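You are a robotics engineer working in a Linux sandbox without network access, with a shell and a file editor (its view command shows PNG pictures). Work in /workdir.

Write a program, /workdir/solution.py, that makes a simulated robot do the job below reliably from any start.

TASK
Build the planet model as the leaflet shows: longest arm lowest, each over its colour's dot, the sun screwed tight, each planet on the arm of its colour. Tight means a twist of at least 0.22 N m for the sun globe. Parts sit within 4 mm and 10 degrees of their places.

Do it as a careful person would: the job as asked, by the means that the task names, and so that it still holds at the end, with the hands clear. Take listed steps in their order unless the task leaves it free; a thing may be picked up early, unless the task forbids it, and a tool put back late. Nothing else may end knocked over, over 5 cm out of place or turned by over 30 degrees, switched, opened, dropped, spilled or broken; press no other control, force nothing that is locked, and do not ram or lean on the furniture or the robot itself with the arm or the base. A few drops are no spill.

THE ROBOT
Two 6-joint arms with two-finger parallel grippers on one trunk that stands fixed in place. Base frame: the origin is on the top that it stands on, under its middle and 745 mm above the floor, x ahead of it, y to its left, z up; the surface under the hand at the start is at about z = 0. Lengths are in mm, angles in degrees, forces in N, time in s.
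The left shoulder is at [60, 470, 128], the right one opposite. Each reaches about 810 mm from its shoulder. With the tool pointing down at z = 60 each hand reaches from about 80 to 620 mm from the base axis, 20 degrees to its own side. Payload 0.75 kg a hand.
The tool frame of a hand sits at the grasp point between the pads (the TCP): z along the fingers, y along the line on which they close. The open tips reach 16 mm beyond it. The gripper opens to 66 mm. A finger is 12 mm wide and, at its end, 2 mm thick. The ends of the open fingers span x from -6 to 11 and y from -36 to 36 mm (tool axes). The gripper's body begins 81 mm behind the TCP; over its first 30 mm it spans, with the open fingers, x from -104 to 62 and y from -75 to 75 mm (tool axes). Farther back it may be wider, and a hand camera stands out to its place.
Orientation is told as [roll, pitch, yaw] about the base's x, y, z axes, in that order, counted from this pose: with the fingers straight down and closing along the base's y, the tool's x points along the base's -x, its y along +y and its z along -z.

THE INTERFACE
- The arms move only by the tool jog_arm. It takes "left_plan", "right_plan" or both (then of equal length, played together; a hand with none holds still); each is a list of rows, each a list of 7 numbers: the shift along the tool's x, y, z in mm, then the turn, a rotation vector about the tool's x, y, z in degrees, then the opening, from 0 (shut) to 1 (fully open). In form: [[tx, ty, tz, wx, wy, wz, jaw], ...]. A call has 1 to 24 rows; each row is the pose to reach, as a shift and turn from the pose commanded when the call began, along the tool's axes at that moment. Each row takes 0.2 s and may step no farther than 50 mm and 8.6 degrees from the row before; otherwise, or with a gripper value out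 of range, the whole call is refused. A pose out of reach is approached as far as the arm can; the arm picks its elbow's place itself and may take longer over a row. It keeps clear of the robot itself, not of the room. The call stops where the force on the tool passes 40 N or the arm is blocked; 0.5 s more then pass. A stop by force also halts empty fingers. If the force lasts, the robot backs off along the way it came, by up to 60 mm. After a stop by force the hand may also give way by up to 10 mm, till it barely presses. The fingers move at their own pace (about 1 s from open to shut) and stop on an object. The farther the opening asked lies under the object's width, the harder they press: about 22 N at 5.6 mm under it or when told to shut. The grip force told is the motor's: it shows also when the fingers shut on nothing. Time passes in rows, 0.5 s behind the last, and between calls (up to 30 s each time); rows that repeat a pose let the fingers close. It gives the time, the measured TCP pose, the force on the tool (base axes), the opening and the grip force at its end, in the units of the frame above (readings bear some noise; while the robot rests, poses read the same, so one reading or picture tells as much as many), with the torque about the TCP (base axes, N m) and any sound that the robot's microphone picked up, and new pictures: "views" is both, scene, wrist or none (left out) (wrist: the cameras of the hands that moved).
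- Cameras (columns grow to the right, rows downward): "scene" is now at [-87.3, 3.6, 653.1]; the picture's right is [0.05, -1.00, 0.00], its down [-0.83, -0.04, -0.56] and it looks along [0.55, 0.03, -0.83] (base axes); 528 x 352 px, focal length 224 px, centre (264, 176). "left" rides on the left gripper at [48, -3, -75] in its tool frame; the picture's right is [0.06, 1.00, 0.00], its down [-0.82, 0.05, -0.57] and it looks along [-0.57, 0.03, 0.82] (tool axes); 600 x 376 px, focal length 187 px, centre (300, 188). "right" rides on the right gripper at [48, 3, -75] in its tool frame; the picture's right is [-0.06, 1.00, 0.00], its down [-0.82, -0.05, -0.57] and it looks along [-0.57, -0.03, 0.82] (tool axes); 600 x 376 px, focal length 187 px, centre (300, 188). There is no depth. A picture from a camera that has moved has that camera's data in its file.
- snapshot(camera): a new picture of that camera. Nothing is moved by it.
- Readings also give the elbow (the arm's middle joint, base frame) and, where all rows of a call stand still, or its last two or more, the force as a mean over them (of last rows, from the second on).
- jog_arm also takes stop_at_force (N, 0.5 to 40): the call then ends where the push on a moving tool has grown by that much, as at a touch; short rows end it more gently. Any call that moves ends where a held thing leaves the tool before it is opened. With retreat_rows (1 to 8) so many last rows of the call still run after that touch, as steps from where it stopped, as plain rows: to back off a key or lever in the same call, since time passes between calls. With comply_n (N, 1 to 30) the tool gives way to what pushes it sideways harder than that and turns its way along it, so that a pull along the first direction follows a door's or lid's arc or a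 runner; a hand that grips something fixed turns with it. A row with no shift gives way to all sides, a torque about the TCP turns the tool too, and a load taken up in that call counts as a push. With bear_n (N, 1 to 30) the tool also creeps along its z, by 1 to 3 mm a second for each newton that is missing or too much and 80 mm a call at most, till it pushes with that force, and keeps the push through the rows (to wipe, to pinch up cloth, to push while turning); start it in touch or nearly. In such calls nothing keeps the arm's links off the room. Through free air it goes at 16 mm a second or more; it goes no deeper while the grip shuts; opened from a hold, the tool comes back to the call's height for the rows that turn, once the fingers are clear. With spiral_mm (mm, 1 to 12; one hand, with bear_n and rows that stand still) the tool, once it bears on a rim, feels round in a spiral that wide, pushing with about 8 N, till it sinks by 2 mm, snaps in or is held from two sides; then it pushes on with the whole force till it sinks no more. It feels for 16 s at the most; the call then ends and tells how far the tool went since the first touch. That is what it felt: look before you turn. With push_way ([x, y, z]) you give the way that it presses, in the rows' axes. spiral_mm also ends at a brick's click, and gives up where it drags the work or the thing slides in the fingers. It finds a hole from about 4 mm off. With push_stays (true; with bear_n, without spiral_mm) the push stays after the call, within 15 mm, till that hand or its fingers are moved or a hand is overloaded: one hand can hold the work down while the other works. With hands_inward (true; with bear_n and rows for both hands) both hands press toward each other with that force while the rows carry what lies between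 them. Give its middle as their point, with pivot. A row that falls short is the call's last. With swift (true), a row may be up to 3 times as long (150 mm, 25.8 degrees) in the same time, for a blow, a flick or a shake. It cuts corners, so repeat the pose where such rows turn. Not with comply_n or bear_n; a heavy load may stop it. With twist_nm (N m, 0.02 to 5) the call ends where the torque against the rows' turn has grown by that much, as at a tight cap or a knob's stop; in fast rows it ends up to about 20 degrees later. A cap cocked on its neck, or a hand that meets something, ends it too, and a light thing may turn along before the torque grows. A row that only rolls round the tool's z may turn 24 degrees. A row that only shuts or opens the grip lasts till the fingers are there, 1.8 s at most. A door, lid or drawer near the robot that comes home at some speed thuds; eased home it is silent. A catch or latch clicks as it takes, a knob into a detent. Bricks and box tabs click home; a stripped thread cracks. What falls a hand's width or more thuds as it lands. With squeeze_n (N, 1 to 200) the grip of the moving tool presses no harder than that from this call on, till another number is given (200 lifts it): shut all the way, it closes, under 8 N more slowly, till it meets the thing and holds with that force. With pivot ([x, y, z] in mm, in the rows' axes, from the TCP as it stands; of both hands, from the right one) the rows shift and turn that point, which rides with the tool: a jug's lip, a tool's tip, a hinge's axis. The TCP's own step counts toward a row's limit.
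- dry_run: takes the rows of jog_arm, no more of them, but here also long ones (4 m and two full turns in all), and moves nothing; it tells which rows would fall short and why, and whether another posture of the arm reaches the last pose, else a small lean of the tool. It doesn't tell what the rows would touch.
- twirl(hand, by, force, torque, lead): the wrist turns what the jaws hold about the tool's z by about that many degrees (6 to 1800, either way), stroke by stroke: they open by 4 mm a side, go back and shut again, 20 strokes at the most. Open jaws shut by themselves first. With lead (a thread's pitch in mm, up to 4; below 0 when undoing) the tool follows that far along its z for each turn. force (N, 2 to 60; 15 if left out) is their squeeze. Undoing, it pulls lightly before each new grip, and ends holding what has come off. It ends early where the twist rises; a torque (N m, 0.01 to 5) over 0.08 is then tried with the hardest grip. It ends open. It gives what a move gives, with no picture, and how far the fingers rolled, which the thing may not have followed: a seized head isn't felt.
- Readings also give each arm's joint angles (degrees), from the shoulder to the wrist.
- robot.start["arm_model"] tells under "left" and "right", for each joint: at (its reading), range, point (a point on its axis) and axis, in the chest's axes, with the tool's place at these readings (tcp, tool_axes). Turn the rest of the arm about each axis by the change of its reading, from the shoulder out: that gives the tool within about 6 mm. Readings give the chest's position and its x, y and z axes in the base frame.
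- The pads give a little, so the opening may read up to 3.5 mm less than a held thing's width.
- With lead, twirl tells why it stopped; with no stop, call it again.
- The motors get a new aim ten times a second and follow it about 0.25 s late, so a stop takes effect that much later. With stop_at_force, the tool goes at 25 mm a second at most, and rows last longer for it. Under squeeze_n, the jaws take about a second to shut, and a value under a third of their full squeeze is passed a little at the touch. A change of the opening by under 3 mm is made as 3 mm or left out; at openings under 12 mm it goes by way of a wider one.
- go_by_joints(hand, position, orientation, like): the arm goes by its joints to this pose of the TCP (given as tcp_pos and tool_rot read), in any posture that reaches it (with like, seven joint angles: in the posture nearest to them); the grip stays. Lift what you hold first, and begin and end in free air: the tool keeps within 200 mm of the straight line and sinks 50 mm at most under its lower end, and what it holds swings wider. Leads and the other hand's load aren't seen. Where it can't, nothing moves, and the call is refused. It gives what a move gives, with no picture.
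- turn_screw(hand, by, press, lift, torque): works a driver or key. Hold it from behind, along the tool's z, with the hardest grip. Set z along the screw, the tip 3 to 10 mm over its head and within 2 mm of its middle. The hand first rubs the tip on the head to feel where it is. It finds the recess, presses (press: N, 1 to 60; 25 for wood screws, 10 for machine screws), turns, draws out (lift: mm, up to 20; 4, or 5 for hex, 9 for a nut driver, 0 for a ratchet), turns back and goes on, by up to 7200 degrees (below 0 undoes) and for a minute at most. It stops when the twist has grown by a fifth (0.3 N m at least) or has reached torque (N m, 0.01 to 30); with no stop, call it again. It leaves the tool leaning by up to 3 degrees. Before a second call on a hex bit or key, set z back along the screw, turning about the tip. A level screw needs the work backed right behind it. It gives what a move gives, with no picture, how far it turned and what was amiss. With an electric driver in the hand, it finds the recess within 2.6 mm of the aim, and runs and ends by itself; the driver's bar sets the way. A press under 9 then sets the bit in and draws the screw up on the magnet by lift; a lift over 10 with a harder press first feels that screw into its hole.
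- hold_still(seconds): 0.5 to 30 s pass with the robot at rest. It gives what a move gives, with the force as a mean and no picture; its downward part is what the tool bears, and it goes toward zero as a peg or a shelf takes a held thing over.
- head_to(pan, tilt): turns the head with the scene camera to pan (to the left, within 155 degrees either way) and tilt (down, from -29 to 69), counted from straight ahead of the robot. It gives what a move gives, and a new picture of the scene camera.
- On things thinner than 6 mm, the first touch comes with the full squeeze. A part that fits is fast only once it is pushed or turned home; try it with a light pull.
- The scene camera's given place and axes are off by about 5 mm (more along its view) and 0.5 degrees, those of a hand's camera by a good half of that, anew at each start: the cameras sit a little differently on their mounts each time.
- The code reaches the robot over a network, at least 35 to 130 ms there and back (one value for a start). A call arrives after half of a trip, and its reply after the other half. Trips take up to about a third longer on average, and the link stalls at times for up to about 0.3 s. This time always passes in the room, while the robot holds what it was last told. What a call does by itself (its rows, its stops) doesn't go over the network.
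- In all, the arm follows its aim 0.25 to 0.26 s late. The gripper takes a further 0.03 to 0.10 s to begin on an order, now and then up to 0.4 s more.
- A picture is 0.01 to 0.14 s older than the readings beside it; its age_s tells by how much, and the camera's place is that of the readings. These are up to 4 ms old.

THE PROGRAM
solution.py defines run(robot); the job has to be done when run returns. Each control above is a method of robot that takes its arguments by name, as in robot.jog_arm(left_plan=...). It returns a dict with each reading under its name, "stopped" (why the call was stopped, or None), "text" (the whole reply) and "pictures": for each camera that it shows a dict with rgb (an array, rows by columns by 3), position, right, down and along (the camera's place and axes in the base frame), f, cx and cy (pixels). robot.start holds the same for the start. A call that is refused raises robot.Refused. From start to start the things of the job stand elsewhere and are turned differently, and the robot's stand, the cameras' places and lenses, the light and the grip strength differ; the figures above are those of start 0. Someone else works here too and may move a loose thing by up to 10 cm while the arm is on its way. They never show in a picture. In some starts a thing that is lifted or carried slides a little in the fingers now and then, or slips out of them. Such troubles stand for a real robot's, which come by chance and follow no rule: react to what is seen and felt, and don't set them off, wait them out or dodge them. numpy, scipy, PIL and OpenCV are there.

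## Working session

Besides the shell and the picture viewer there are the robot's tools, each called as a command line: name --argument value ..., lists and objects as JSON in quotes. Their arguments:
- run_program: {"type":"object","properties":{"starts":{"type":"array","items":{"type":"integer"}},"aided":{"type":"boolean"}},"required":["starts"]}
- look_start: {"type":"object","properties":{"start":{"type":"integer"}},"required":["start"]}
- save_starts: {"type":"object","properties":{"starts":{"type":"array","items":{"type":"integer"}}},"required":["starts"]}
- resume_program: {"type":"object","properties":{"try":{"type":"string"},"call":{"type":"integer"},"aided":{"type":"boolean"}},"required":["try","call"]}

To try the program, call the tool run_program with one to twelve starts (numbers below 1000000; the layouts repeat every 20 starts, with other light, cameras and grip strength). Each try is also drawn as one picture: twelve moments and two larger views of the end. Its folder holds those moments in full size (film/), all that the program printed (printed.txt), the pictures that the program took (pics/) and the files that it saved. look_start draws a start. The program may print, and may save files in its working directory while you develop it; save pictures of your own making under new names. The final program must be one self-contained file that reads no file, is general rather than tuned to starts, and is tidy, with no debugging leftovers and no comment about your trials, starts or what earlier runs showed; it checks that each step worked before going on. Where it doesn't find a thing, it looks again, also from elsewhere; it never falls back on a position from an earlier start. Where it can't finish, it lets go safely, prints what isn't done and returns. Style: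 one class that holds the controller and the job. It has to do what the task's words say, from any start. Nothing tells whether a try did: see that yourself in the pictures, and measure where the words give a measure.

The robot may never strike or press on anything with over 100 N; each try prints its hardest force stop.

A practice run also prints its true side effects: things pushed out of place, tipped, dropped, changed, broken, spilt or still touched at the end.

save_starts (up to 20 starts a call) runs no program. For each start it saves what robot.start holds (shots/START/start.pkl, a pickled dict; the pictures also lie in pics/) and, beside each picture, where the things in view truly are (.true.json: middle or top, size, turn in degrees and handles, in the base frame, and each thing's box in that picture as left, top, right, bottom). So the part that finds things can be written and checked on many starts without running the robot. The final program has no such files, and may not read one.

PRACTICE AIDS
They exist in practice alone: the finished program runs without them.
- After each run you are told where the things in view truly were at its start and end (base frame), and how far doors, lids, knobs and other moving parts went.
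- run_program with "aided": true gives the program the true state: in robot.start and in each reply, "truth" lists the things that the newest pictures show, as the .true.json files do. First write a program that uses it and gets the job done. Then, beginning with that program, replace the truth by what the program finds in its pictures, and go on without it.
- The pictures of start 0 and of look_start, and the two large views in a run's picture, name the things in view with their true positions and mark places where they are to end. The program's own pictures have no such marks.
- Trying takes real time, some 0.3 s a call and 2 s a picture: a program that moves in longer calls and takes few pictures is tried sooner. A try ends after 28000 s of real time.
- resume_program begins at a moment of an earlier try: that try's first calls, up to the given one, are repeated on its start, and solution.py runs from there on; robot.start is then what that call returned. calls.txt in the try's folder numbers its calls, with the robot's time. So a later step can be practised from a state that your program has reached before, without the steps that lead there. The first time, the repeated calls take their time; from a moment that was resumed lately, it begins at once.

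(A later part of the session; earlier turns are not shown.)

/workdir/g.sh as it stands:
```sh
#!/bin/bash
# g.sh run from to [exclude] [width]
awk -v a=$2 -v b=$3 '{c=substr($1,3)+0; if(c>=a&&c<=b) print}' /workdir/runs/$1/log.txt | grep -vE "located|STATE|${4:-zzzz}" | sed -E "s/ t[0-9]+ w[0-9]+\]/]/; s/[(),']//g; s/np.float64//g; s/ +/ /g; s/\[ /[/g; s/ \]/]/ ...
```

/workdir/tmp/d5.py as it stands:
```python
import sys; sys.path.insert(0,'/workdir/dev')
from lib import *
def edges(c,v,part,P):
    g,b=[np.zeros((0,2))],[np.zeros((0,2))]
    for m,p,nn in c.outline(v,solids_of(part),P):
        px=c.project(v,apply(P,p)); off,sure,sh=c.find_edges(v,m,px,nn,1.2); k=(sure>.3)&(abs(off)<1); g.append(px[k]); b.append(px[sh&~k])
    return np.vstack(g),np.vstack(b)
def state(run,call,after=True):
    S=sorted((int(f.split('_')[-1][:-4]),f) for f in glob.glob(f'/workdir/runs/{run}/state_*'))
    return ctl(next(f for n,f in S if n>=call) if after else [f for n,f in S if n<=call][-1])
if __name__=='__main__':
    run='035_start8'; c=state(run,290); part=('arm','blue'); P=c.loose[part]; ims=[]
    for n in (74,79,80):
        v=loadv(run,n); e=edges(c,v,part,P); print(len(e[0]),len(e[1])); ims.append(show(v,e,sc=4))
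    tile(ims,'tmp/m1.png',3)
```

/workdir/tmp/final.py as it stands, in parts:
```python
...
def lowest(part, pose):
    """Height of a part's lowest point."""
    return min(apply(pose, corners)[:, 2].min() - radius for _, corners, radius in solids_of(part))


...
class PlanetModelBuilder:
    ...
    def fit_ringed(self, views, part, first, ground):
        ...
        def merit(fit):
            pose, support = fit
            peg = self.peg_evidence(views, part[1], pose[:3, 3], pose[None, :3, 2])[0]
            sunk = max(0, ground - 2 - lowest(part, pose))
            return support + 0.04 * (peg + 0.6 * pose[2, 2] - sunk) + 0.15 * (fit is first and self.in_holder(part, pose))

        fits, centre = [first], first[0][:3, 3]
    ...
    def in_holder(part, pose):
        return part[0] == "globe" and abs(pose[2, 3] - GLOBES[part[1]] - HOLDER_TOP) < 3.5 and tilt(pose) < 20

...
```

resume_program --try "064_start2046" --call 423 --aided true

```text
start 2046: the program ran to its end; ended at 1962 s after 762 calls; force stops 0; side effects: none; picture: runs/073_start2046/film.png
truly, at the start (base frame, mm): planet model base middle [344.0, 36.0, 60.0], turned -82.0 degrees; purple planet arm middle [293.0, 362.0, 55.0], turned -3.0 degrees; neptune globe middle [473.0, -202.0, 27.0], turned -146.0 degrees; teal planet arm middle [291.0, 478.0, 50.0], turned -3.0 degrees; uranus globe middle [236.0, -381.0, 28.0], turned 59.0 degrees; yellow planet arm middle [275.0, 305.0, 44.0], turned -3.0 degrees; saturn globe middle [340.0, -265.0, 33.0], turned 180.0 degrees; orange planet arm middle [272.0, 421.0, 39.0], turned -3.0 degrees; jupiter globe middle [354.0, -139.0, 26.0], turned 12.0 degrees; red planet arm middle [438.0, 413.0, 33.0], turned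 177.0 degrees; mars globe middle [284.0, -208.0, 23.0], turned 154.0 degrees; blue planet arm middle [392.0, 232.0, 20.0], turned -163.0 degrees; earth globe middle [323.0, -326.0, 25.0], turned -22.0 degrees; white planet arm middle [454.0, 471.0, 22.0], turned 177.0 degrees; venus globe middle [200.0, -302.0, 25.0], turned -77.0 degrees; grey planet arm middle [455.0, 354.0, 17.0], turned 177.0 degrees
truly, at the end (base frame, mm): planet model base middle [250.0, -4.0, 60.0], turned 153.0 degrees; purple planet arm middle [184.0, 31.0, 65.0], turned 152.0 degrees; neptune globe middle [112.0, 68.0, 121.0], turned -44.0 degrees; teal planet arm middle [310.0, -34.0, 71.0], turned -27.0 degrees; uranus globe middle [375.0, -67.0, 121.0], turned 83.0 degrees; yellow planet arm middle [253.0, -62.0, 76.0], turned -87.0 degrees; saturn globe middle [257.0, -127.0, 124.0], turned -92.0 degrees; orange planet arm middle [247.0, 47.0, 82.0], turned 93.0 degrees; jupiter globe middle [244.0, 104.0, 127.0], turned -5.0 degrees; red planet arm middle [215.0, -27.0, 87.0], turned -147.0 degrees; mars globe middle [174.0, -54.0, 116.0], turned 87.0 degrees; blue planet arm middle [281.0, 16.0, 92.0], turned 33.0 degrees; earth globe middle [317.0, 39.0, 118.0], turned 106.0 degrees; white planet arm middle [224.0, 10.0, 98.0], turned 153.0 degrees; venus globe middle [192.0, 27.0, 118.0], turned -47.0 degrees; grey planet arm middle [271.0, -15.0, 103.0], turned -28.0 degrees
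(np.float64(0.2584540122960699), '064_start2046', 423)
The planet model is built.
```

```bash
cd /workdir && cp tmp/final.py solution.py; ./g.sh 073_start2046 423 3300 "zzz" 125 | grep -E "TROUBLE|FLIP|put down|pick |mounted|END|base (slid|carried)|review" | sed -E 's/(pick globe [a-z]+) \[[^]]*\] \[[^]]*\]/\1/; s/\.[0-9]+//g' | head -90
```

```text
[c429 v104] pick globe sun [459 -122 21] 0 114
[c444 v106] put down globe sun [138 -190 23] 73
[c453 v109] pick globe sun [137 -191 23] 0 71
[c486 v114] mounted globe sun [-0 -0 -0] 0
[c582 v126] pick globe yellow [347 -267 39] 0 0
[c595 v128] put down globe yellow [141 -194 28] 87
[c604 v131] pick globe yellow [152 -196 22] 0 43
[c619 v133] put down globe yellow [137 -257 23] 116
[c628 v136] pick globe red [290 -210 29] 0 0
[c645 v138] put down globe red [456 -415 8] 80
[c654 v141] pick globe red [455 -412 8] 0 72
[c670 v143] put down globe red [377 -431 8] 137
[c673 v143] FLIPPED
[c679 v146] pick globe grey [431 -202 28] 0 0
[c735 v157] mounted globe grey [-0 -0 0] 0
[c746 v160] pick globe white [208 -306 32] 0 0
[c778 v165] mounted globe white [0 -0 1.] 0
[c784 v168] pick globe blue [331 -328 31] 0 0
[c836 v175] mounted globe blue [0 -0 0] 0
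[c843 v178] pick globe red [365 -421 8] 0 70
[c917 v187] mounted globe red [0 -0 0] 0
[c923 v190] pick globe orange [359 -141 33] 0 0
[c965 v195] mounted globe orange [-0 -1 3] 0
[c965 v195] TROUBLE the orange globe isnt seated
[c981 v200] pick globe yellow [134 -256 17] 0 150
[c997 v202] put down globe yellow [136 -193 25] 65
[c1006 v205] pick globe yellow [135 -196 22] 0 45
[c1030 v208] TROUBLE the right hand was stopped: stopped in row 10 right hand: the held thing left the tool; the commanded po
[c1037 v210] put down globe yellow [349 -432 35] 64
[c1045 v213] pick globe yellow [353 -432 17] 0 150
[c1060 v215] put down globe yellow [152 -256 25] 66
[c1070 v218] pick globe yellow [150 -254 22] 0 46
[c1111 v225] mounted globe yellow [-0 -1 1] 0
[c1122 v228] pick globe teal [245 -385 35.] 0 0
[c1144 v233] mounted globe teal [0 -0 -0] 0
[c1150 v236] pick globe purple [479 -202 33] 0 0
[c1178 v241] mounted globe purple [0 -0 -0] 0
[c1183 v244] review {sun: [0 0 0] grey: [0 0 0] white: [0 0 0] blue: [0 0 0] red: [0 0
```

```bash
cd /workdir && python tmp/t6.py 046_start167 | grep EXC | cut -c1-200; ./g.sh 073_start2046 935 975 "base |at grip|foot|socket" 130; ./g.sh 073_start2046 1006 1037 "base |at grip" 130;  ./g.sh 073_start2046 1070 1095 "base |at grip|foot|socket" 130; grep "^\[c1030" runs/073_start2046/log.txt | cut -c1-250; ./g.sh 073_start2046 486 582 "base |sun \[" 200; ./g.sh 073_start2046 843 917 "base |at grip|foot|socket|held" 130
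```

```text
39:True:0.0 54:True:0.0 71:True:0.0 89:True:0.0 109:True:0.0 131:True:0.0 147:True:0.0 169:True:0.0 191:True:0.0 211:True:0.0 228:True:0.0 248:True:0.0 266:True:0.0 292:True:0.0 308:True:0.0 331:True:
[c936 v192] held globe orange [3.31 0.18 7.11] [-0.49 0. -0.87] -103.13 0.66 37.5 0
[c939 v193] held globe orange [3.32 0.12 7.11] [-0.49 0. -0.87] -103.1 0.68 37.5 0
[c959 v194] try 0.0 0 -0.04 -0.11 -7.26 -7.87
[c959 v194] rest 4.65 [0.5 4.1 4.6]
[c960 v194] rest 3.34 [-2.4 -10.6 2.9]
[c961 v194] rest 3.35 [-2.0 -8.0 5.0]
[c962 v194] rest 3.33 [-2.5 -10.1 3.1]
[c965 v195] mounted globe orange [-0.88 -1.87 3.27] 0.68
[c965 v195] TROUBLE the orange globe isnt seated
[c972 v197] peg orange [-0.04 0.23 0.97] 2.99 114.83 0.0
[c1006 v205] pick globe yellow [135.53 -196.91 22.29] [136.25 -196.6 24.7] [135.38 -196.8 22.61] 0.9 45.09
[c1015 v205] gripped globe yellow 52.1 54.0 25.6
[c1015 v205] lift 1 3.0 [0. 0. 16.]
[c1018 v206] foot False 0.66 0.66
[c1018 v206] held globe yellow [2.56 -0.02 8.02] [-0.71 -0.06 -0.7] 38.07 0.53 52.1 0
[c1021 v207] foot False 0.7 0.7
[c1021 v207] held globe yellow [4.41 0.13 5.3] [-0.63 -0.19 -0.75] 37.27 0.72 51.0 0
[c1021 v207] socket 0.85 [0.75 0.43 -0.08]
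[c1025 v208] foot False 0.74 0.74
[c1025 v208] held globe yellow [4.4 0.18 5.29] [-0.64 -0.19 -0.75] 36.95 0.74 51.0 0
[c1025 v208] socket 0.63 [0.2 -0.24 0.05]
[c1030 v208] TROUBLE the right hand was stopped: stopped in row 10 right hand: the held thing left the tool; the commanded pose is
[c1032 v209] foot True 0.44 0.0
[c1032 v209] held globe yellow [5.21 -0.31 5.72] [-0.28 -0.85 -0.45] 32.33 0.28 31.9 0
[c1035 v210] foot True 0.27 0.07
[c1035 v210] held globe yellow [5.21 -0.31 5.72] [-0.28 -0.85 -0.45] 32.33 0.3 31.9 1
[c1037 v210] put down globe yellow [349.24 -432.8 35.62] 64.54
[c1070 v218] pick globe yellow [151.22 -254.53 22.37] [151.25 -254.76 24.67] [150.88 -254.52 22.96] 0.89 46.93
[c1076 v218] gripped globe yellow 51.8 54.0 24.8
[c1076 v218] lift 1 3.0 [0. 0. 16.]
[c1079 v219] held globe yellow [2.34 -0. 6.96] [-0.7 -0.02 -0.72] -37.9 0.55 51.8 0
[c1081 v220] held globe yellow [3.77 0.03 5.12] [-0.65 -0.02 -0.76] -36.66 0.72 51.8 0
[c1084 v221] held globe yellow [3.79 0.09 5.14] [-0.65 -0.02 -0.76] -36.42 0.7 51.8 0
[c1093 v222] try 0.0 0 -0.43 1.55 2.24 2.12
[c1030 v208 t1709 w1270] TROUBLE the right hand was stopped: stopped in row 10 (right hand): the held thing left the tool; the commanded pose is now the measured one
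[c1030 v208 t1709 w1270] STATE 1030
[c486 v114] mounted globe sun [-0.21 -0.68 -0.49] 0.68
[c565 v122] tighten 0.06 34.9 [0. 0.23 0.23 0.28 0.28 0.29 0.23 -0.01 0.08 0.32 0.33 0.32 0.29 0.44]
[c580 v125] peg yellow [0. 0. 1.] 0.0 24.05 8.0
[c582 v126] pick globe yellow [347.28 -267.84 40.45] [343.52 -265.84 40.89] [347.22 -267.47 39.28] 0.54 0.0
[c843 v178] pick globe red [365.14 -421.07 8.81] [365.44 -421.46 10.05] [365.21 -421.31 8.81] 0.8 70.65
[c853 v178] gripped globe red 16.5 17.8 25.1
[c853 v178] lift 1 3.0 [0. 0. 16.]
[c884 v182] try 0.0 0 0.69 0.49 -0.33 -0.23
[c903 v184] try 0.0 0 1.53 -0.0 -0.19 -0.22
[c913 v186] try -0.1 0 -1.18 -0.56 -6.94 -6.88
[c913 v186] rest 5.17 [-1.1 -3.1 1.1]
[c914 v186] rest 1.85 [-1.3 -1.7 6.1]
[c917 v187] mounted globe red [0.52 -0.62 0.66] 0.6
```

```bash
cd /workdir && python tmp/t6.py 046_start167 | grep -o ".\{20\}EXC.\{0,120\}"; cat tmp/t6.py | head -20; git status >/dev/null 2>&1; diff <(cat tmp/src_070/*.py) <(cat src/*.py) | grep -c '^[<>]'; awk 'length>120' tmp/final.py
```

```text
.0 379:True:0.0 383:EXC:0.0 398:EXC:0.0 406:False the fingers can't get down to the sun:34.9 422:EXC:0.0 429:False the fingers can't get down t
.0 620:True:2.6 633:EXC:0.0 850:EXC:0.0 858:True:0.0 876:True:1.0 894:True:0.0 910:True:2.8 951:True:0.0 967:True:9.3 1012:True:0.0 1029:True:1
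# replays every step of a recorded try with recorded joints and pictures, to shake out exceptions
import sys; sys.path.insert(0,'/workdir/tmp')
from d5 import *
import pickle,re,traceback
run=sys.argv[1]; D=f'/workdir/runs/{run}/'
M=[]; f=open(D+'moves.pkl','rb')
while 1:
    try: M.append(pickle.load(f))
    except EOFError: break
S=sorted(int(f.split('_')[-1][:-4]) for f in glob.glob(D+'state_*'))
G={int(m[1]):float(m[2]) for m in re.finditer(r"\[c(\d+) .*gripped \(.*\) ([\d.]+)",open(D+'log.txt').read())}
class End(BaseException): pass
class R:
    class Refused(Exception): pass
    def dry_run(**k): return {'text':''}
    def head_to(**k): return {}
class P(PlanetModelBuilder):
    def joints(s,h): return s.q[h] if h in s.q else super().joints(h)
    def take_command(s): pass
    def view(s,c):
157
            return support + 0.04 * (peg + 0.6 * pose[2, 2] - sunk) + 0.15 * (fit is first and self.in_holder(part, pose))
```

```bash
cd /workdir && python tmp/t6.py 046_start167 2>&1 | grep -E "Error" | sort | uniq -c; sed -i 's/^class P(PlanetModelBuilder):/class P(PlanetModelBuilder):\n    laid=[]/' tmp/t6.py; python - <<'E'
import sys; sys.path.insert(0,'/workdir/tmp'); from ed import *
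sub('30','''            sunk = max(0, ground - 2 - lowest(part, pose))
            return support + 0.04 * (peg + 0.6 * pose[2, 2] - sunk) + 0.15 * (fit is first and self.in_holder(part, pose))
''','''            sunk, untouched = max(0, ground - 2 - lowest(part, pose)), fit is first and self.in_holder(part, pose)
            return support + 0.04 * (peg + 0.6 * pose[2, 2] - sunk) + 0.15 * untouched
''')
E
python dev/build.py; for r in 046_start167 046_start173 046_start178; do python tmp/t6.py $r 2>&1 | grep -c -E "EXC|Error"; done; cp tmp/final.py solution.py; cp tmp/final.py tmp/final_074.py; cp -r src tmp/src_074; grep -n "note(\|checkpoint\|# log" solution.py
```

```text
      5 AttributeError: 'P' object has no attribute 'laid'
2255 lines; longest 120 over 130: 0
0
0
0
```

run_program --starts '[2046,5006,5021,5043,5065,5089,5110,5132,5155,5176,5197,5219]' --aided false

```text
start 2046: the program ran to its end; ended at 1672 s after 1030 calls; force stops 0; side effects: none; picture: runs/074_start2046/film.png
truly, at the start (base frame, mm): planet model base middle [344.0, 36.0, 60.0], turned -82.0 degrees; purple planet arm middle [293.0, 362.0, 55.0], turned -3.0 degrees; neptune globe middle [473.0, -202.0, 27.0], turned -146.0 degrees; teal planet arm middle [291.0, 478.0, 50.0], turned -3.0 degrees; uranus globe middle [236.0, -381.0, 28.0], turned 59.0 degrees; yellow planet arm middle [275.0, 305.0, 44.0], turned -3.0 degrees; saturn globe middle [340.0, -265.0, 33.0], turned 180.0 degrees; orange planet arm middle [272.0, 421.0, 39.0], turned -3.0 degrees; jupiter globe middle [354.0, -139.0, 26.0], turned 12.0 degrees; red planet arm middle [438.0, 413.0, 33.0], turned 177.0 degrees; mars globe middle [284.0, -208.0, 23.0], turned 154.0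 degrees; blue planet arm middle [392.0, 232.0, 20.0], turned -163.0 degrees; earth globe middle [323.0, -326.0, 25.0], turned -22.0 degrees; white planet arm middle [454.0, 471.0, 22.0], turned 177.0 degrees; venus globe middle [200.0, -302.0, 25.0], turned -77.0 degrees; grey planet arm middle [455.0, 354.0, 17.0], turned 177.0 degrees
truly, at the end (base frame, mm): planet model base middle [259.0, -11.0, 60.0], turned 147.0 degrees; purple planet arm middle [197.0, 31.0, 65.0], turned 146.0 degrees; neptune globe middle [130.0, 76.0, 121.0], turned -61.0 degrees; teal planet arm middle [314.0, -47.0, 71.0], turned -33.0 degrees; uranus globe middle [376.0, -87.0, 121.0], turned 77.0 degrees; yellow planet arm middle [256.0, -69.0, 76.0], turned -92.0 degrees; saturn globe middle [254.0, -134.0, 124.0], turned -131.0 degrees; orange planet arm middle [260.0, 40.0, 82.0], turned 88.0 degrees; jupiter globe middle [262.0, 98.0, 127.0], turned -11.0 degrees; red planet arm middle [221.0, -31.0, 87.0], turned -152.0 degrees; mars globe middle [177.0, -54.0, 116.0], turned -178.0 degrees; blue planet arm middle [291.0, 6.0, 92.0], turned 28.0 degrees; earth globe middle [328.0, 27.0, 118.0], turned -74.0 degrees; white planet arm middle [234.0, 5.0, 98.0], turned 147.0 degrees; venus globe middle [203.0, 25.0, 118.0], turned -69.0 degrees; grey planet arm middle [278.0, -23.0, 103.0], turned -33.0 degrees
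The planet model is built.

start 5006: the program ran to its end; ended at 1608 s after 1004 calls; force stops 0; side effects: none; picture: runs/074_start5006/film.png
truly, at the start (base frame, mm): planet model base middle [344.0, 36.0, 60.0], turned -82.0 degrees; purple planet arm middle [294.0, 362.0, 55.0], turned -3.0 degrees; neptune globe middle [473.0, -202.0, 27.0], turned -146.0 degrees; teal planet arm middle [291.0, 478.0, 50.0], turned -3.0 degrees; uranus globe middle [236.0, -381.0, 28.0], turned 59.0 degrees; yellow planet arm middle [275.0, 305.0, 44.0], turned -3.0 degrees; saturn globe middle [340.0, -265.0, 33.0], turned 180.0 degrees; orange planet arm middle [272.0, 421.0, 39.0], turned -3.0 degrees; jupiter globe middle [354.0, -139.0, 26.0], turned 12.0 degrees; red planet arm middle [438.0, 413.0, 33.0], turned 177.0 degrees; mars globe middle [284.0, -208.0, 23.0], turned 154.0 degrees; blue planet arm middle [392.0, 232.0, 20.0], turned -163.0 degrees; earth globe middle [323.0, -326.0, 25.0], turned -22.0 degrees; white planet arm middle [454.0, 470.0, 22.0], turned 177.0 degrees; venus globe middle [200.0, -302.0, 25.0], turned -77.0 degrees; grey planet arm middle [455.0, 354.0, 17.0], turned 177.0 degrees
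truly, at the end (base frame, mm): planet model base middle [271.0, -12.0, 60.0], turned 147.0 degrees; purple planet arm middle [209.0, 30.0, 65.0], turned 146.0 degrees; neptune globe middle [142.0, 75.0, 121.0], turned -70.0 degrees; teal planet arm middle [327.0, -48.0, 71.0], turned -33.0 degrees; uranus globe middle [389.0, -87.0, 121.0], turned 67.0 degrees; yellow planet arm middle [269.0, -70.0, 76.0], turned -93.0 degrees; saturn globe middle [265.0, -135.0, 124.0], turned -141.0 degrees; orange planet arm middle [273.0, 39.0, 82.0], turned 88.0 degrees; jupiter globe middle [275.0, 97.0, 127.0], turned -19.0 degrees; red planet arm middle [233.0, -31.0, 87.0], turned -153.0 degrees; mars globe middle [189.0, -54.0, 116.0], turned -178.0 degrees; blue planet arm middle [303.0, 5.0, 92.0], turned 27.0 degrees; earth globe middle [341.0, 25.0, 118.0], turned -74.0 degrees; white planet arm middle [246.0, 5.0, 98.0], turned 147.0 degrees; venus globe middle [216.0, 24.0, 118.0], turned -68.0 degrees; grey planet arm middle [291.0, -24.0, 103.0], turned -33.0 degrees
The planet model is built.

start 5021: the program ran to its end; ended at 1580 s after 981 calls; force stops 0; side effects: none; picture: runs/074_start5021/film.png
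truly, at the start (base frame, mm): planet model base middle [284.0, 14.0, 60.0], turned -110.0 degrees; purple planet arm middle [270.0, 298.0, 55.0], turned -2.0 degrees; neptune globe middle [445.0, -184.0, 19.0], turned -119.0 degrees; teal planet arm middle [265.0, 415.0, 50.0], turned -2.0 degrees; uranus globe middle [195.0, -232.0, 18.0], turned 29.0 degrees; yellow planet arm middle [252.0, 241.0, 44.0], turned -2.0 degrees; saturn globe middle [340.0, -315.0, 33.0], turned 180.0 degrees; orange planet arm middle [248.0, 357.0, 39.0], turned -2.0 degrees; jupiter globe middle [459.0, -245.0, 34.0], turned 70.0 degrees; red planet arm middle [414.0, 352.0, 33.0], turned 178.0 degrees; mars globe middle [238.0, -357.0, 23.0], turned 170.0 degrees; blue planet arm middle [417.0, 236.0, 28.0], turned 178.0 degrees; earth globe middle [386.0, -219.0, 25.0], turned -158.0 degrees; white planet arm middle [429.0, 410.0, 22.0], turned 178.0 degrees; venus globe middle [291.0, -371.0, 25.0], turned -154.0 degrees; grey planet arm middle [432.0, 293.0, 17.0], turned 178.0 degrees
truly, at the end (base frame, mm): planet model base middle [272.0, -10.0, 60.0], turned 149.0 degrees; purple planet arm middle [209.0, 30.0, 65.0], turned 147.0 degrees; neptune globe middle [140.0, 74.0, 121.0], turned -49.0 degrees; teal planet arm middle [329.0, -44.0, 71.0], turned -31.0 degrees; uranus globe middle [391.0, -82.0, 121.0], turned 71.0 degrees; yellow planet arm middle [271.0, -69.0, 76.0], turned -91.0 degrees; saturn globe middle [270.0, -134.0, 124.0], turned -138.0 degrees; orange planet arm middle [272.0, 41.0, 82.0], turned 90.0 degrees; jupiter globe middle [271.0, 98.0, 127.0], turned 98.0 degrees; red planet arm middle [234.0, -31.0, 87.0], turned -151.0 degrees;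 mars globe middle [191.0, -55.0, 116.0], turned -148.0 degrees; blue planet arm middle [303.0, 7.0, 92.0], turned 29.0 degrees; earth globe middle [340.0, 28.0, 118.0], turned -148.0 degrees; white planet arm middle [246.0, 6.0, 98.0], turned 148.0 degrees; venus globe middle [216.0, 25.0, 118.0], turned -123.0 degrees; grey planet arm middle [291.0, -23.0, 103.0], turned -32.0 degrees
The planet model is built.

start 5043: the program ran to its end; ended at 1740 s after 1087 calls; force stops 0; side effects: none; picture: runs/074_start5043/film.png
truly, at the start (base frame, mm): planet model base middle [282.0, 113.0, 60.0], turned 89.0 degrees; purple planet arm middle [285.0, 346.0, 55.0], turned 0.0 degrees; neptune globe middle [331.0, -331.0, 27.0], turned 70.0 degrees; teal planet arm middle [277.0, 462.0, 50.0], turned 0.0 degrees; uranus globe middle [274.0, -167.0, 28.0], turned -123.0 degrees; yellow planet arm middle [118.0, 299.0, 36.0], turned 122.0 degrees; saturn globe middle [340.0, -265.0, 33.0], turned -180.0 degrees; orange planet arm middle [261.0, 404.0, 39.0], turned 0.0 degrees; jupiter globe middle [427.0, -215.0, 34.0], turned -77.0 degrees; red planet arm middle [427.0, 404.0, 33.0], turned 180.0 degrees; mars globe middle [174.0, -301.0, 15.0], turned 3.0 degrees; blue planet arm middle [476.0, 258.0, 29.0], turned 122.0 degrees; earth globe middle [376.0, -199.0, 25.0], turned -87.0 degrees; white planet arm middle [440.0, 462.0, 22.0], turned 180.0 degrees; venus globe middle [274.0, -260.0, 25.0], turned -114.0 degrees; grey planet arm middle [447.0, 346.0, 17.0], turned 180.0 degrees
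truly, at the end (base frame, mm): planet model base middle [266.0, -20.0, 60.0], turned 8.0 degrees; purple planet arm middle [340.0, -10.0, 65.0], turned 8.0 degrees; neptune globe middle [420.0, 1.0, 121.0], turned 48.0 degrees; teal planet arm middle [200.0, -28.0, 71.0], turned -173.0 degrees; uranus globe middle [127.0, -37.0, 121.0], turned -96.0 degrees; yellow planet arm middle [230.0, 27.0, 76.0], turned 127.0 degrees; saturn globe middle [191.0, 79.0, 124.0], turned -158.0 degrees; orange planet arm middle [297.0, -60.0, 82.0], turned -52.0 degrees; jupiter globe middle [332.0, -105.0, 127.0], turned -59.0 degrees; red planet arm middle [282.0, 20.0, 87.0], turned 67.0 degrees; mars globe middle [301.0, 65.0, 116.0], turned 54.0 degrees; blue planet arm middle [252.0, -53.0, 92.0], turned -113.0 degrees; earth globe middle [235.0, -92.0, 118.0], turned -49.0 degrees; white planet arm middle [295.0, -16.0, 98.0], turned 7.0 degrees; venus globe middle [331.0, -12.0, 118.0], turned -37.0 degrees; grey planet arm middle [243.0, -22.0, 103.0], turned -174.0 degrees
The planet model is built.

start 5065: the program ran to its end; ended at 1677 s after 1099 calls; force stops 0; side effects: none; picture: runs/074_start5065/film.png
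truly, at the start (base frame, mm): planet model base middle [266.0, 121.0, 60.0], turned -116.0 degrees; purple planet arm middle [277.0, 426.0, 55.0], turned -2.0 degrees; neptune globe middle [440.0, -215.0, 29.0], turned 180.0 degrees; teal planet arm middle [274.0, 542.0, 50.0], turned -2.0 degrees; uranus globe middle [146.0, -215.0, 20.0], turned -24.0 degrees; yellow planet arm middle [258.0, 369.0, 44.0], turned -2.0 degrees; saturn globe middle [340.0, -215.0, 33.0], turned 180.0 degrees; orange planet arm middle [255.0, 485.0, 39.0], turned -2.0 degrees; jupiter globe middle [428.0, -86.0, 26.0], turned -2.0 degrees; red planet arm middle [421.0, 478.0, 33.0], turned 178.0 degrees; mars globe middle [144.0, -293.0, 15.0], turned -41.0 degrees; blue planet arm middle [395.0, 361.0, 28.0], turned -19.0 degrees; earth globe middle [340.0, -295.0, 27.0], turned 180.0 degrees; white planet arm middle [437.0, 535.0, 22.0], turned 178.0 degrees; venus globe middle [215.0, -314.0, 25.0], turned -129.0 degrees; grey planet arm middle [438.0, 419.0, 17.0], turned 178.0 degrees
truly, at the end (base frame, mm): planet model base middle [268.0, 20.0, 60.0], turned 144.0 degrees; purple planet arm middle [209.0, 66.0, 65.0], turned 142.0 degrees; neptune globe middle [145.0, 115.0, 121.0], turned -116.0 degrees; teal planet arm middle [322.0, -20.0, 71.0], turned -36.0 degrees; uranus globe middle [381.0, -63.0, 121.0], turned -50.0 degrees; yellow planet arm middle [262.0, -38.0, 76.0], turned -96.0 degrees; saturn globe middle [255.0, -103.0, 124.0], turned -148.0 degrees; orange planet arm middle [273.0, 71.0, 82.0], turned 84.0 degrees; jupiter globe middle [279.0, 128.0, 127.0], turned -36.0 degrees; red planet arm middle [229.0, 2.0, 87.0], turned -156.0 degrees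; mars globe middle [184.0, -17.0, 116.0], turned -6.0 degrees; blue planet arm middle [301.0, 34.0, 92.0], turned 24.0 degrees; earth globe middle [340.0, 51.0, 118.0], turned -117.0 degrees; white planet arm middle [244.0, 38.0, 98.0], turned 143.0 degrees; venus globe middle [215.0, 60.0, 118.0], turned -126.0 degrees; grey planet arm middle [287.0, 6.0, 103.0], turned -37.0 degrees
The planet model is built.

start 5089: the program ran to its end; ended at 1949 s after 1090 calls; force stops 0; side effects: none; picture: runs/074_start5089/film.png
truly, at the start (base frame, mm): planet model base middle [244.0, -44.0, 60.0], turned -78.0 degrees; purple planet arm middle [104.0, 316.0, 47.0], turned -118.0 degrees; neptune globe middle [390.0, -293.0, 27.0], turned 61.0 degrees; teal planet arm middle [277.0, 362.0, 50.0], turned 0.0 degrees; uranus globe middle [181.0, -400.0, 20.0], turned 15.0 degrees; yellow planet arm middle [269.0, 188.0, 44.0], turned 0.0 degrees; saturn globe middle [369.0, -227.0, 23.0], turned -87.0 degrees; orange planet arm middle [254.0, 262.0, 39.0], turned -153.0 degrees; jupiter globe middle [487.0, -285.0, 34.0], turned -149.0 degrees; red planet arm middle [427.0, 304.0, 33.0], turned -180.0 degrees; mars globe middle [295.0, -470.0, 23.0], turned 84.0 degrees; blue planet arm middle [441.0, 158.0, 29.0], turned 124.0 degrees; earth globe middle [434.0, -323.0, 25.0], turned 6.0 degrees; white planet arm middle [440.0, 362.0, 22.0], turned -180.0 degrees; venus globe middle [261.0, -345.0, 25.0], turned 73.0 degrees; grey planet arm middle [447.0, 246.0, 17.0], turned -180.0 degrees
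truly, at the end (base frame, mm): planet model base middle [260.0, -17.0, 60.0], turned 141.0 degrees; purple planet arm middle [203.0, 30.0, 65.0], turned 140.0 degrees; neptune globe middle [141.0, 83.0, 121.0], turned 134.0 degrees; teal planet arm middle [312.0, -60.0, 71.0], turned -39.0 degrees; uranus globe middle [368.0, -106.0, 121.0], turned -100.0 degrees; yellow planet arm middle [250.0, -75.0, 76.0], turned -100.0 degrees; saturn globe middle [239.0, -139.0, 124.0], turned -105.0 degrees; orange planet arm middle [268.0, 33.0, 82.0], turned 81.0 degrees; jupiter globe middle [278.0, 89.0, 127.0], turned 101.0 degrees; red planet arm middle [220.0, -32.0, 87.0], turned -160.0 degrees; mars globe middle [174.0, -50.0, 116.0], turned 154.0 degrees; blue planet arm middle [294.0, -5.0, 92.0], turned 20.0 degrees; earth globe middle [334.0, 10.0, 118.0], turned 40.0 degrees; white planet arm middle [237.0, 2.0, 98.0], turned 140.0 degrees; venus globe middle [210.0, 25.0, 118.0], turned 70.0 degrees; grey planet arm middle [278.0, -32.0, 103.0], turned -40.0 degrees
The planet model is built.

start 5110: the program ran to its end; ended at 1621 s after 985 calls; force stops 0; side effects: none; picture: runs/074_start5110/film.png
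truly, at the start (base frame, mm): planet model base middle [351.0, 14.0, 60.0], turned -104.0 degrees; purple planet arm middle [272.0, 274.0, 55.0], turned 1.0 degrees; neptune globe middle [380.0, -268.0, 27.0], turned 4.0 degrees; teal planet arm middle [117.0, 321.0, 10.0], turned -90.0 degrees; uranus globe middle [170.0, -306.0, 20.0], turned -13.0 degrees; yellow planet arm middle [257.0, 216.0, 44.0], turned 1.0 degrees; saturn globe middle [340.0, -365.0, 33.0], turned 180.0 degrees; orange planet arm middle [247.0, 332.0, 39.0], turned 1.0 degrees; jupiter globe middle [456.0, -303.0, 34.0], turned 63.0 degrees; red planet arm middle [413.0, 334.0, 33.0], turned -179.0 degrees; mars globe middle [164.0, -373.0, 15.0], turned 22.0 degrees; blue planet arm middle [421.0, 218.0, 28.0], turned -179.0 degrees; earth globe middle [340.0, -445.0, 27.0], turned 180.0 degrees; white planet arm middle [426.0, 392.0, 22.0], turned -179.0 degrees; venus globe middle [266.0, -325.0, 25.0], turned 169.0 degrees; grey planet arm middle [434.0, 276.0, 17.0], turned -179.0 degrees
truly, at the end (base frame, mm): planet model base middle [265.0, -14.0, 60.0], turned 144.0 degrees; purple planet arm middle [205.0, 30.0, 65.0], turned 143.0 degrees; neptune globe middle [139.0, 79.0, 121.0], turned 78.0 degrees; teal planet arm middle [319.0, -53.0, 71.0], turned -35.0 degrees; uranus globe middle [379.0, -95.0, 121.0], turned 3.0 degrees; yellow planet arm middle [259.0, -72.0, 76.0], turned -96.0 degrees; saturn globe middle [253.0, -137.0, 124.0], turned -126.0 degrees; orange planet arm middle [270.0, 37.0, 82.0], turned 84.0 degrees; jupiter globe middle [275.0, 94.0, 127.0], turned 108.0 degrees; red planet arm middle [226.0, -32.0, 87.0], turned -155.0 degrees; blue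 planet arm middle [298.0, 1.0, 92.0], turned 24.0 degrees; earth globe middle [337.0, 19.0, 118.0], turned -86.0 degrees; white planet arm middle [241.0, 4.0, 98.0], turned 144.0 degrees; venus globe middle [212.0, 25.0, 118.0], turned -175.0 degrees; grey planet arm middle [284.0, -28.0, 103.0], turned -36.0 degrees; sun globe middle [265.0, -14.0, 137.0], turned -136.0 degrees
The planet model is built.

start 5132: the program ran to its end; ended at 1699 s after 1050 calls; force stops 0; side effects: none; picture: runs/074_start5132/film.png
truly, at the start (base frame, mm): planet model base middle [244.0, 8.0, 60.0], turned -92.0 degrees; purple planet arm middle [305.0, 299.0, 55.0], turned 1.0 degrees; neptune globe middle [500.0, -180.0, 19.0], turned 163.0 degrees; teal planet arm middle [296.0, 415.0, 50.0], turned 1.0 degrees; uranus globe middle [224.0, -324.0, 28.0], turned 9.0 degrees; yellow planet arm middle [290.0, 241.0, 44.0], turned 1.0 degrees; saturn globe middle [340.0, -315.0, 33.0], turned 180.0 degrees; orange planet arm middle [280.0, 357.0, 39.0], turned 1.0 degrees; jupiter globe middle [487.0, -259.0, 34.0], turned 65.0 degrees; red planet arm middle [433.0, 182.0, 30.0], turned -37.0 degrees; mars globe middle [278.0, -303.0, 23.0], turned 112.0 degrees; blue planet arm middle [434.0, 259.0, 28.0], turned 179.0 degrees; earth globe middle [426.0, -220.0, 24.0], turned 144.0 degrees; white planet arm middle [459.0, 417.0, 22.0], turned -179.0 degrees; venus globe middle [262.0, -380.0, 25.0], turned 177.0 degrees; grey planet arm middle [467.0, 301.0, 17.0], turned -179.0 degrees
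truly, at the end (base frame, mm): planet model base middle [260.0, -18.0, 60.0], turned 146.0 degrees; purple planet arm middle [199.0, 24.0, 65.0], turned 145.0 degrees; neptune globe middle [133.0, 71.0, 121.0], turned -121.0 degrees; teal planet arm middle [316.0, -55.0, 71.0], turned -34.0 degrees; uranus globe middle [376.0, -96.0, 121.0], turned -6.0 degrees; yellow planet arm middle [256.0, -77.0, 76.0], turned -94.0 degrees; saturn globe middle [251.0, -142.0, 124.0], turned -145.0 degrees; orange planet arm middle [263.0, 33.0, 82.0], turned 87.0 degrees; jupiter globe middle [266.0, 90.0, 127.0], turned 91.0 degrees; red planet arm middle [222.0, -37.0, 87.0], turned -154.0 degrees; mars globe middle [178.0, -59.0, 116.0], turned 157.0 degrees; blue planet arm middle [293.0, -2.0, 92.0], turned 26.0 degrees; earth globe middle [331.0, 17.0, 118.0], turned -38.0 degrees; white planet arm middle [236.0, -1.0, 98.0], turned 145.0 degrees; venus globe middle [207.0, 20.0, 118.0], turned -168.0 degrees; grey planet arm middle [280.0, -32.0, 103.0], turned -35.0 degrees
The planet model is built.

start 5155: the program ran to its end; ended at 1461 s after 849 calls; force stops 0; side effects: none; picture: runs/074_start5155/film.png
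truly, at the start (base frame, mm): planet model base middle [325.0, -40.0, 60.0], turned 159.0 degrees; purple planet arm middle [285.0, 296.0, 55.0], turned 0.0 degrees; neptune globe middle [497.0, -260.0, 19.0], turned 101.0 degrees; teal planet arm middle [258.0, 434.0, 50.0], turned -158.0 degrees; uranus globe middle [152.0, -290.0, 20.0], turned -100.0 degrees; yellow planet arm middle [269.0, 238.0, 44.0], turned 0.0 degrees; saturn globe middle [340.0, -315.0, 33.0], turned -180.0 degrees; orange planet arm middle [261.0, 354.0, 39.0], turned 0.0 degrees; jupiter globe middle [385.0, -249.0, 34.0], turned -161.0 degrees; red planet arm middle [427.0, 354.0, 33.0], turned -180.0 degrees; mars globe middle [303.0, -426.0, 23.0], turned 31.0 degrees; blue planet arm middle [468.0, 212.0, 28.0], turned -78.0 degrees; earth globe middle [340.0, -395.0, 27.0], turned -180.0 degrees; white planet arm middle [440.0, 412.0, 22.0], turned -180.0 degrees; venus globe middle [246.0, -223.0, 25.0], turned 79.0 degrees; grey planet arm middle [447.0, 296.0, 17.0], turned -180.0 degrees
truly, at the end (base frame, mm): planet model base middle [274.0, -10.0, 60.0], turned 149.0 degrees; purple planet arm middle [211.0, 30.0, 65.0], turned 147.0 degrees; neptune globe middle [144.0, 74.0, 121.0], turned -179.0 degrees; teal planet arm middle [331.0, -45.0, 71.0], turned -31.0 degrees; uranus globe middle [394.0, -83.0, 121.0], turned -122.0 degrees; yellow planet arm middle [273.0, -69.0, 76.0], turned -91.0 degrees; saturn globe middle [271.0, -134.0, 124.0], turned -141.0 degrees; orange planet arm middle [275.0, 41.0, 82.0], turned 89.0 degrees; jupiter globe middle [276.0, 98.0, 127.0], turned -132.0 degrees; red planet arm middle [237.0, -31.0, 87.0], turned -151.0 degrees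; mars globe middle [194.0, -55.0, 116.0], turned 81.0 degrees; blue planet arm middle [306.0, 7.0, 92.0], turned 29.0 degrees; earth globe middle [343.0, 28.0, 118.0], turned -140.0 degrees; white planet arm middle [249.0, 6.0, 98.0], turned 147.0 degrees; venus globe middle [219.0, 26.0, 118.0], turned 88.0 degrees; grey planet arm middle [294.0, -23.0, 103.0], turned -32.0 degrees
The planet model is built.

start 5176: the program ran to its end; ended at 1607 s after 994 calls; force stops 0; side effects: none; picture: runs/074_start5176/film.png
truly, at the start (base frame, mm): planet model base middle [308.0, 67.0, 60.0], turned 65.0 degrees; purple planet arm middle [285.0, 359.0, 55.0], turned -3.0 degrees; neptune globe middle [450.0, -209.0, 27.0], turned -180.0 degrees; teal planet arm middle [283.0, 476.0, 50.0], turned -3.0 degrees; uranus globe middle [271.0, -193.0, 28.0], turned -45.0 degrees; yellow planet arm middle [103.0, 283.0, 36.0], turned -91.0 degrees; saturn globe middle [340.0, -265.0, 33.0], turned -180.0 degrees; orange planet arm middle [264.0, 418.0, 39.0], turned -3.0 degrees; jupiter globe middle [396.0, -162.0, 34.0], turned -45.0 degrees; red planet arm middle [430.0, 410.0, 33.0], turned 177.0 degrees; mars globe middle [148.0, -271.0, 15.0], turned -1.0 degrees; blue planet arm middle [362.0, 249.0, 22.0], turned 177.0 degrees; earth globe middle [395.0, -235.0, 25.0], turned 73.0 degrees; white planet arm middle [446.0, 468.0, 22.0], turned 177.0 degrees; venus globe middle [209.0, -288.0, 25.0], turned 135.0 degrees; grey planet arm middle [473.0, 266.0, 17.0], turned -175.0 degrees
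truly, at the end (base frame, mm): planet model base middle [260.0, -17.0, 60.0], turned 145.0 degrees; purple planet arm middle [200.0, 26.0, 65.0], turned 144.0 degrees; neptune globe middle [134.0, 74.0, 121.0], turned -144.0 degrees; teal planet arm middle [315.0, -56.0, 71.0], turned -35.0 degrees; uranus globe middle [374.0, -98.0, 121.0], turned -39.0 degrees; yellow planet arm middle [254.0, -76.0, 76.0], turned -95.0 degrees; saturn globe middle [248.0, -141.0, 124.0], turned -133.0 degrees; orange planet arm middle [264.0, 33.0, 82.0], turned 85.0 degrees; jupiter globe middle [269.0, 90.0, 127.0], turned -39.0 degrees; red planet arm middle [221.0, -35.0, 87.0], turned -155.0 degrees; mars globe middle [177.0, -56.0, 116.0], turned 13.0 degrees; blue planet arm middle [293.0, -2.0, 92.0], turned 25.0 degrees; earth globe middle [332.0, 16.0, 118.0], turned 138.0 degrees; white planet arm middle [236.0, 0.0, 98.0], turned 144.0 degrees; venus globe middle [207.0, 21.0, 118.0], turned 140.0 degrees; grey planet arm middle [279.0, -31.0, 103.0], turned -36.0 degrees
The planet model is built.

start 5197: the program ran to its end; ended at 1546 s after 935 calls; force stops 0; side effects: none; picture: runs/074_start5197/film.png
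truly, at the start (base frame, mm): planet model base middle [273.0, 90.0, 60.0], turned 114.0 degrees; purple planet arm middle [290.0, 366.0, 55.0], turned -3.0 degrees; neptune globe middle [384.0, -137.0, 19.0], turned 126.0 degrees; teal planet arm middle [289.0, 482.0, 50.0], turned -3.0 degrees; uranus globe middle [145.0, -356.0, 20.0], turned 111.0 degrees; yellow planet arm middle [271.0, 309.0, 44.0], turned -3.0 degrees; saturn globe middle [340.0, -265.0, 33.0], turned 180.0 degrees; orange planet arm middle [270.0, 425.0, 39.0], turned -3.0 degrees; jupiter globe middle [427.0, -229.0, 34.0], turned 16.0 degrees; red planet arm middle [436.0, 417.0, 33.0], turned 177.0 degrees; mars globe middle [311.0, -188.0, 23.0], turned 139.0 degrees; blue planet arm middle [436.0, 300.0, 28.0], turned 177.0 degrees; earth globe middle [340.0, -345.0, 27.0], turned 180.0 degrees; white planet arm middle [452.0, 474.0, 22.0], turned 177.0 degrees; venus globe middle [220.0, -203.0, 25.0], turned -154.0 degrees; grey planet arm middle [452.0, 358.0, 17.0], turned 177.0 degrees
truly, at the end (base frame, mm): planet model base middle [246.0, -3.0, 60.0], turned 154.0 degrees; purple planet arm middle [178.0, 29.0, 65.0], turned 155.0 degrees; neptune globe middle [105.0, 63.0, 121.0], turned -169.0 degrees; teal planet arm middle [306.0, -33.0, 71.0], turned -26.0 degrees; uranus globe middle [372.0, -65.0, 121.0], turned -80.0 degrees; yellow planet arm middle [249.0, -62.0, 76.0], turned -87.0 degrees; saturn globe middle [253.0, -127.0, 124.0], turned -136.0 degrees; orange planet arm middle [242.0, 48.0, 82.0], turned 95.0 degrees; jupiter globe middle [237.0, 105.0, 127.0], turned 50.0 degrees; red planet arm middle [210.0, -27.0, 87.0], turned -146.0 degrees;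 mars globe middle [169.0, -54.0, 116.0], turned 173.0 degrees; blue planet arm middle [276.0, 17.0, 92.0], turned 34.0 degrees; earth globe middle [311.0, 41.0, 118.0], turned -108.0 degrees; white planet arm middle [219.0, 10.0, 98.0], turned 154.0 degrees; venus globe middle [186.0, 26.0, 118.0], turned -160.0 degrees; grey planet arm middle [267.0, -13.0, 103.0], turned -27.0 degrees
The planet model is built.

start 5219: the program ran to its end; ended at 1542 s after 952 calls; force stops 0; side effects: none; picture: runs/074_start5219/film.png
truly, at the start (base frame, mm): planet model base middle [247.0, 99.0, 60.0], turned 59.0 degrees; purple planet arm middle [303.0, 409.0, 55.0], turned 1.0 degrees; neptune globe middle [440.0, -215.0, 29.0], turned 180.0 degrees; teal planet arm middle [293.0, 524.0, 50.0], turned 1.0 degrees; uranus globe middle [207.0, -228.0, 28.0], turned 144.0 degrees; yellow planet arm middle [288.0, 350.0, 44.0], turned 1.0 degrees; saturn globe middle [340.0, -215.0, 33.0], turned 180.0 degrees; orange planet arm middle [278.0, 466.0, 39.0], turned 1.0 degrees; jupiter globe middle [466.0, -91.0, 26.0], turned 7.0 degrees; red planet arm middle [445.0, 469.0, 33.0], turned -179.0 degrees; mars globe middle [241.0, -183.0, 23.0], turned 23.0 degrees; blue planet arm middle [453.0, 353.0, 28.0], turned -179.0 degrees; earth globe middle [332.0, -331.0, 25.0], turned 55.0 degrees; white planet arm middle [457.0, 527.0, 22.0], turned -179.0 degrees; venus globe middle [234.0, -352.0, 9.0], turned 33.0 degrees; grey planet arm middle [465.0, 411.0, 17.0], turned -179.0 degrees
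truly, at the end (base frame, mm): planet model base middle [259.0, 18.0, 60.0], turned 149.0 degrees; purple planet arm middle [195.0, 58.0, 65.0], turned 148.0 degrees; neptune globe middle [127.0, 102.0, 121.0], turned -115.0 degrees; teal planet arm middle [316.0, -16.0, 71.0], turned -31.0 degrees; uranus globe middle [378.0, -54.0, 121.0], turned 136.0 degrees; yellow planet arm middle [257.0, -40.0, 76.0], turned -91.0 degrees; saturn globe middle [256.0, -106.0, 124.0], turned -142.0 degrees; orange planet arm middle [259.0, 69.0, 82.0], turned 89.0 degrees; jupiter globe middle [260.0, 126.0, 127.0], turned 6.0 degrees; red planet arm middle [221.0, -2.0, 87.0], turned -151.0 degrees; mars globe middle [178.0, -26.0, 116.0], turned 32.0 degrees; blue planet arm middle [290.0, 36.0, 92.0], turned 29.0 degrees; earth globe middle [327.0, 56.0, 118.0], turned 75.0 degrees; white planet arm middle [233.0, 34.0, 98.0], turned 149.0 degrees; venus globe middle [202.0, 53.0, 118.0], turned -125.0 degrees; grey planet arm middle [278.0, 6.0, 103.0], turned -32.0 degrees
The planet model is built.
```

```bash
cd /workdir && cat tmp/endm2.py; python tmp/endm2.py 074 tmp/out.png 2046 5006 5021 5043 5065 5089 5110 5132 5155 5176 5197 5219; for s in 2046 5006 5021 5043 5065 5089 5110 5132 5155 5176 5197 5219; do echo -n "$s: "; grep go_by_joints runs/074_start$s/calls.txt | awk '{printf "%s ",$1}'; echo; done; cmp solution.py runs/074_start2046/solution.py && echo same
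```

```text
import sys, glob, os
from PIL import Image, ImageDraw
run, out = sys.argv[1], sys.argv[2]
ims=[]
for s in sys.argv[3:]:
    fs = sorted(glob.glob(f'runs/{run}_start{s}/pics/*_right.png'), key=lambda f:int(os.path.basename(f).split('_')[0]))[-3:]
    for f in fs[:1]:
        im=Image.open(f).convert('RGB').crop((150,45,450,255)).resize((600,420),Image.LANCZOS)
        ImageDraw.Draw(im).text((4,4),s+' '+os.path.basename(f),fill=(255,0,255))
        ims.append(im)
M=Image.new('RGB',(600*3,420*((len(ims)+2)//3)))
for i,im in enumerate(ims): M.paste(im,(600*(i%3),420*(i//3)))
M.save(out)
2046: 1 2 591 592 616 617 
5006: 1 2 600 601 
5021: 1 2 57 58 62 63 567 568 
5043: 1 2 543 544 616 617 1061 1062 
5065: 1 2 605 606 
5089: 1 2 257 258 261 262 485 486 489 490 533 534 539 540 546 547 659 660 
5110: 1 2 264 265 268 269 528 529 
5132: 1 2 535 536 
5155: 1 2 475 476 
5176: 1 2 461 462 465 466 591 592 
5197: 1 2 46 47 508 509 
5219: 1 2 540 541 
same
```

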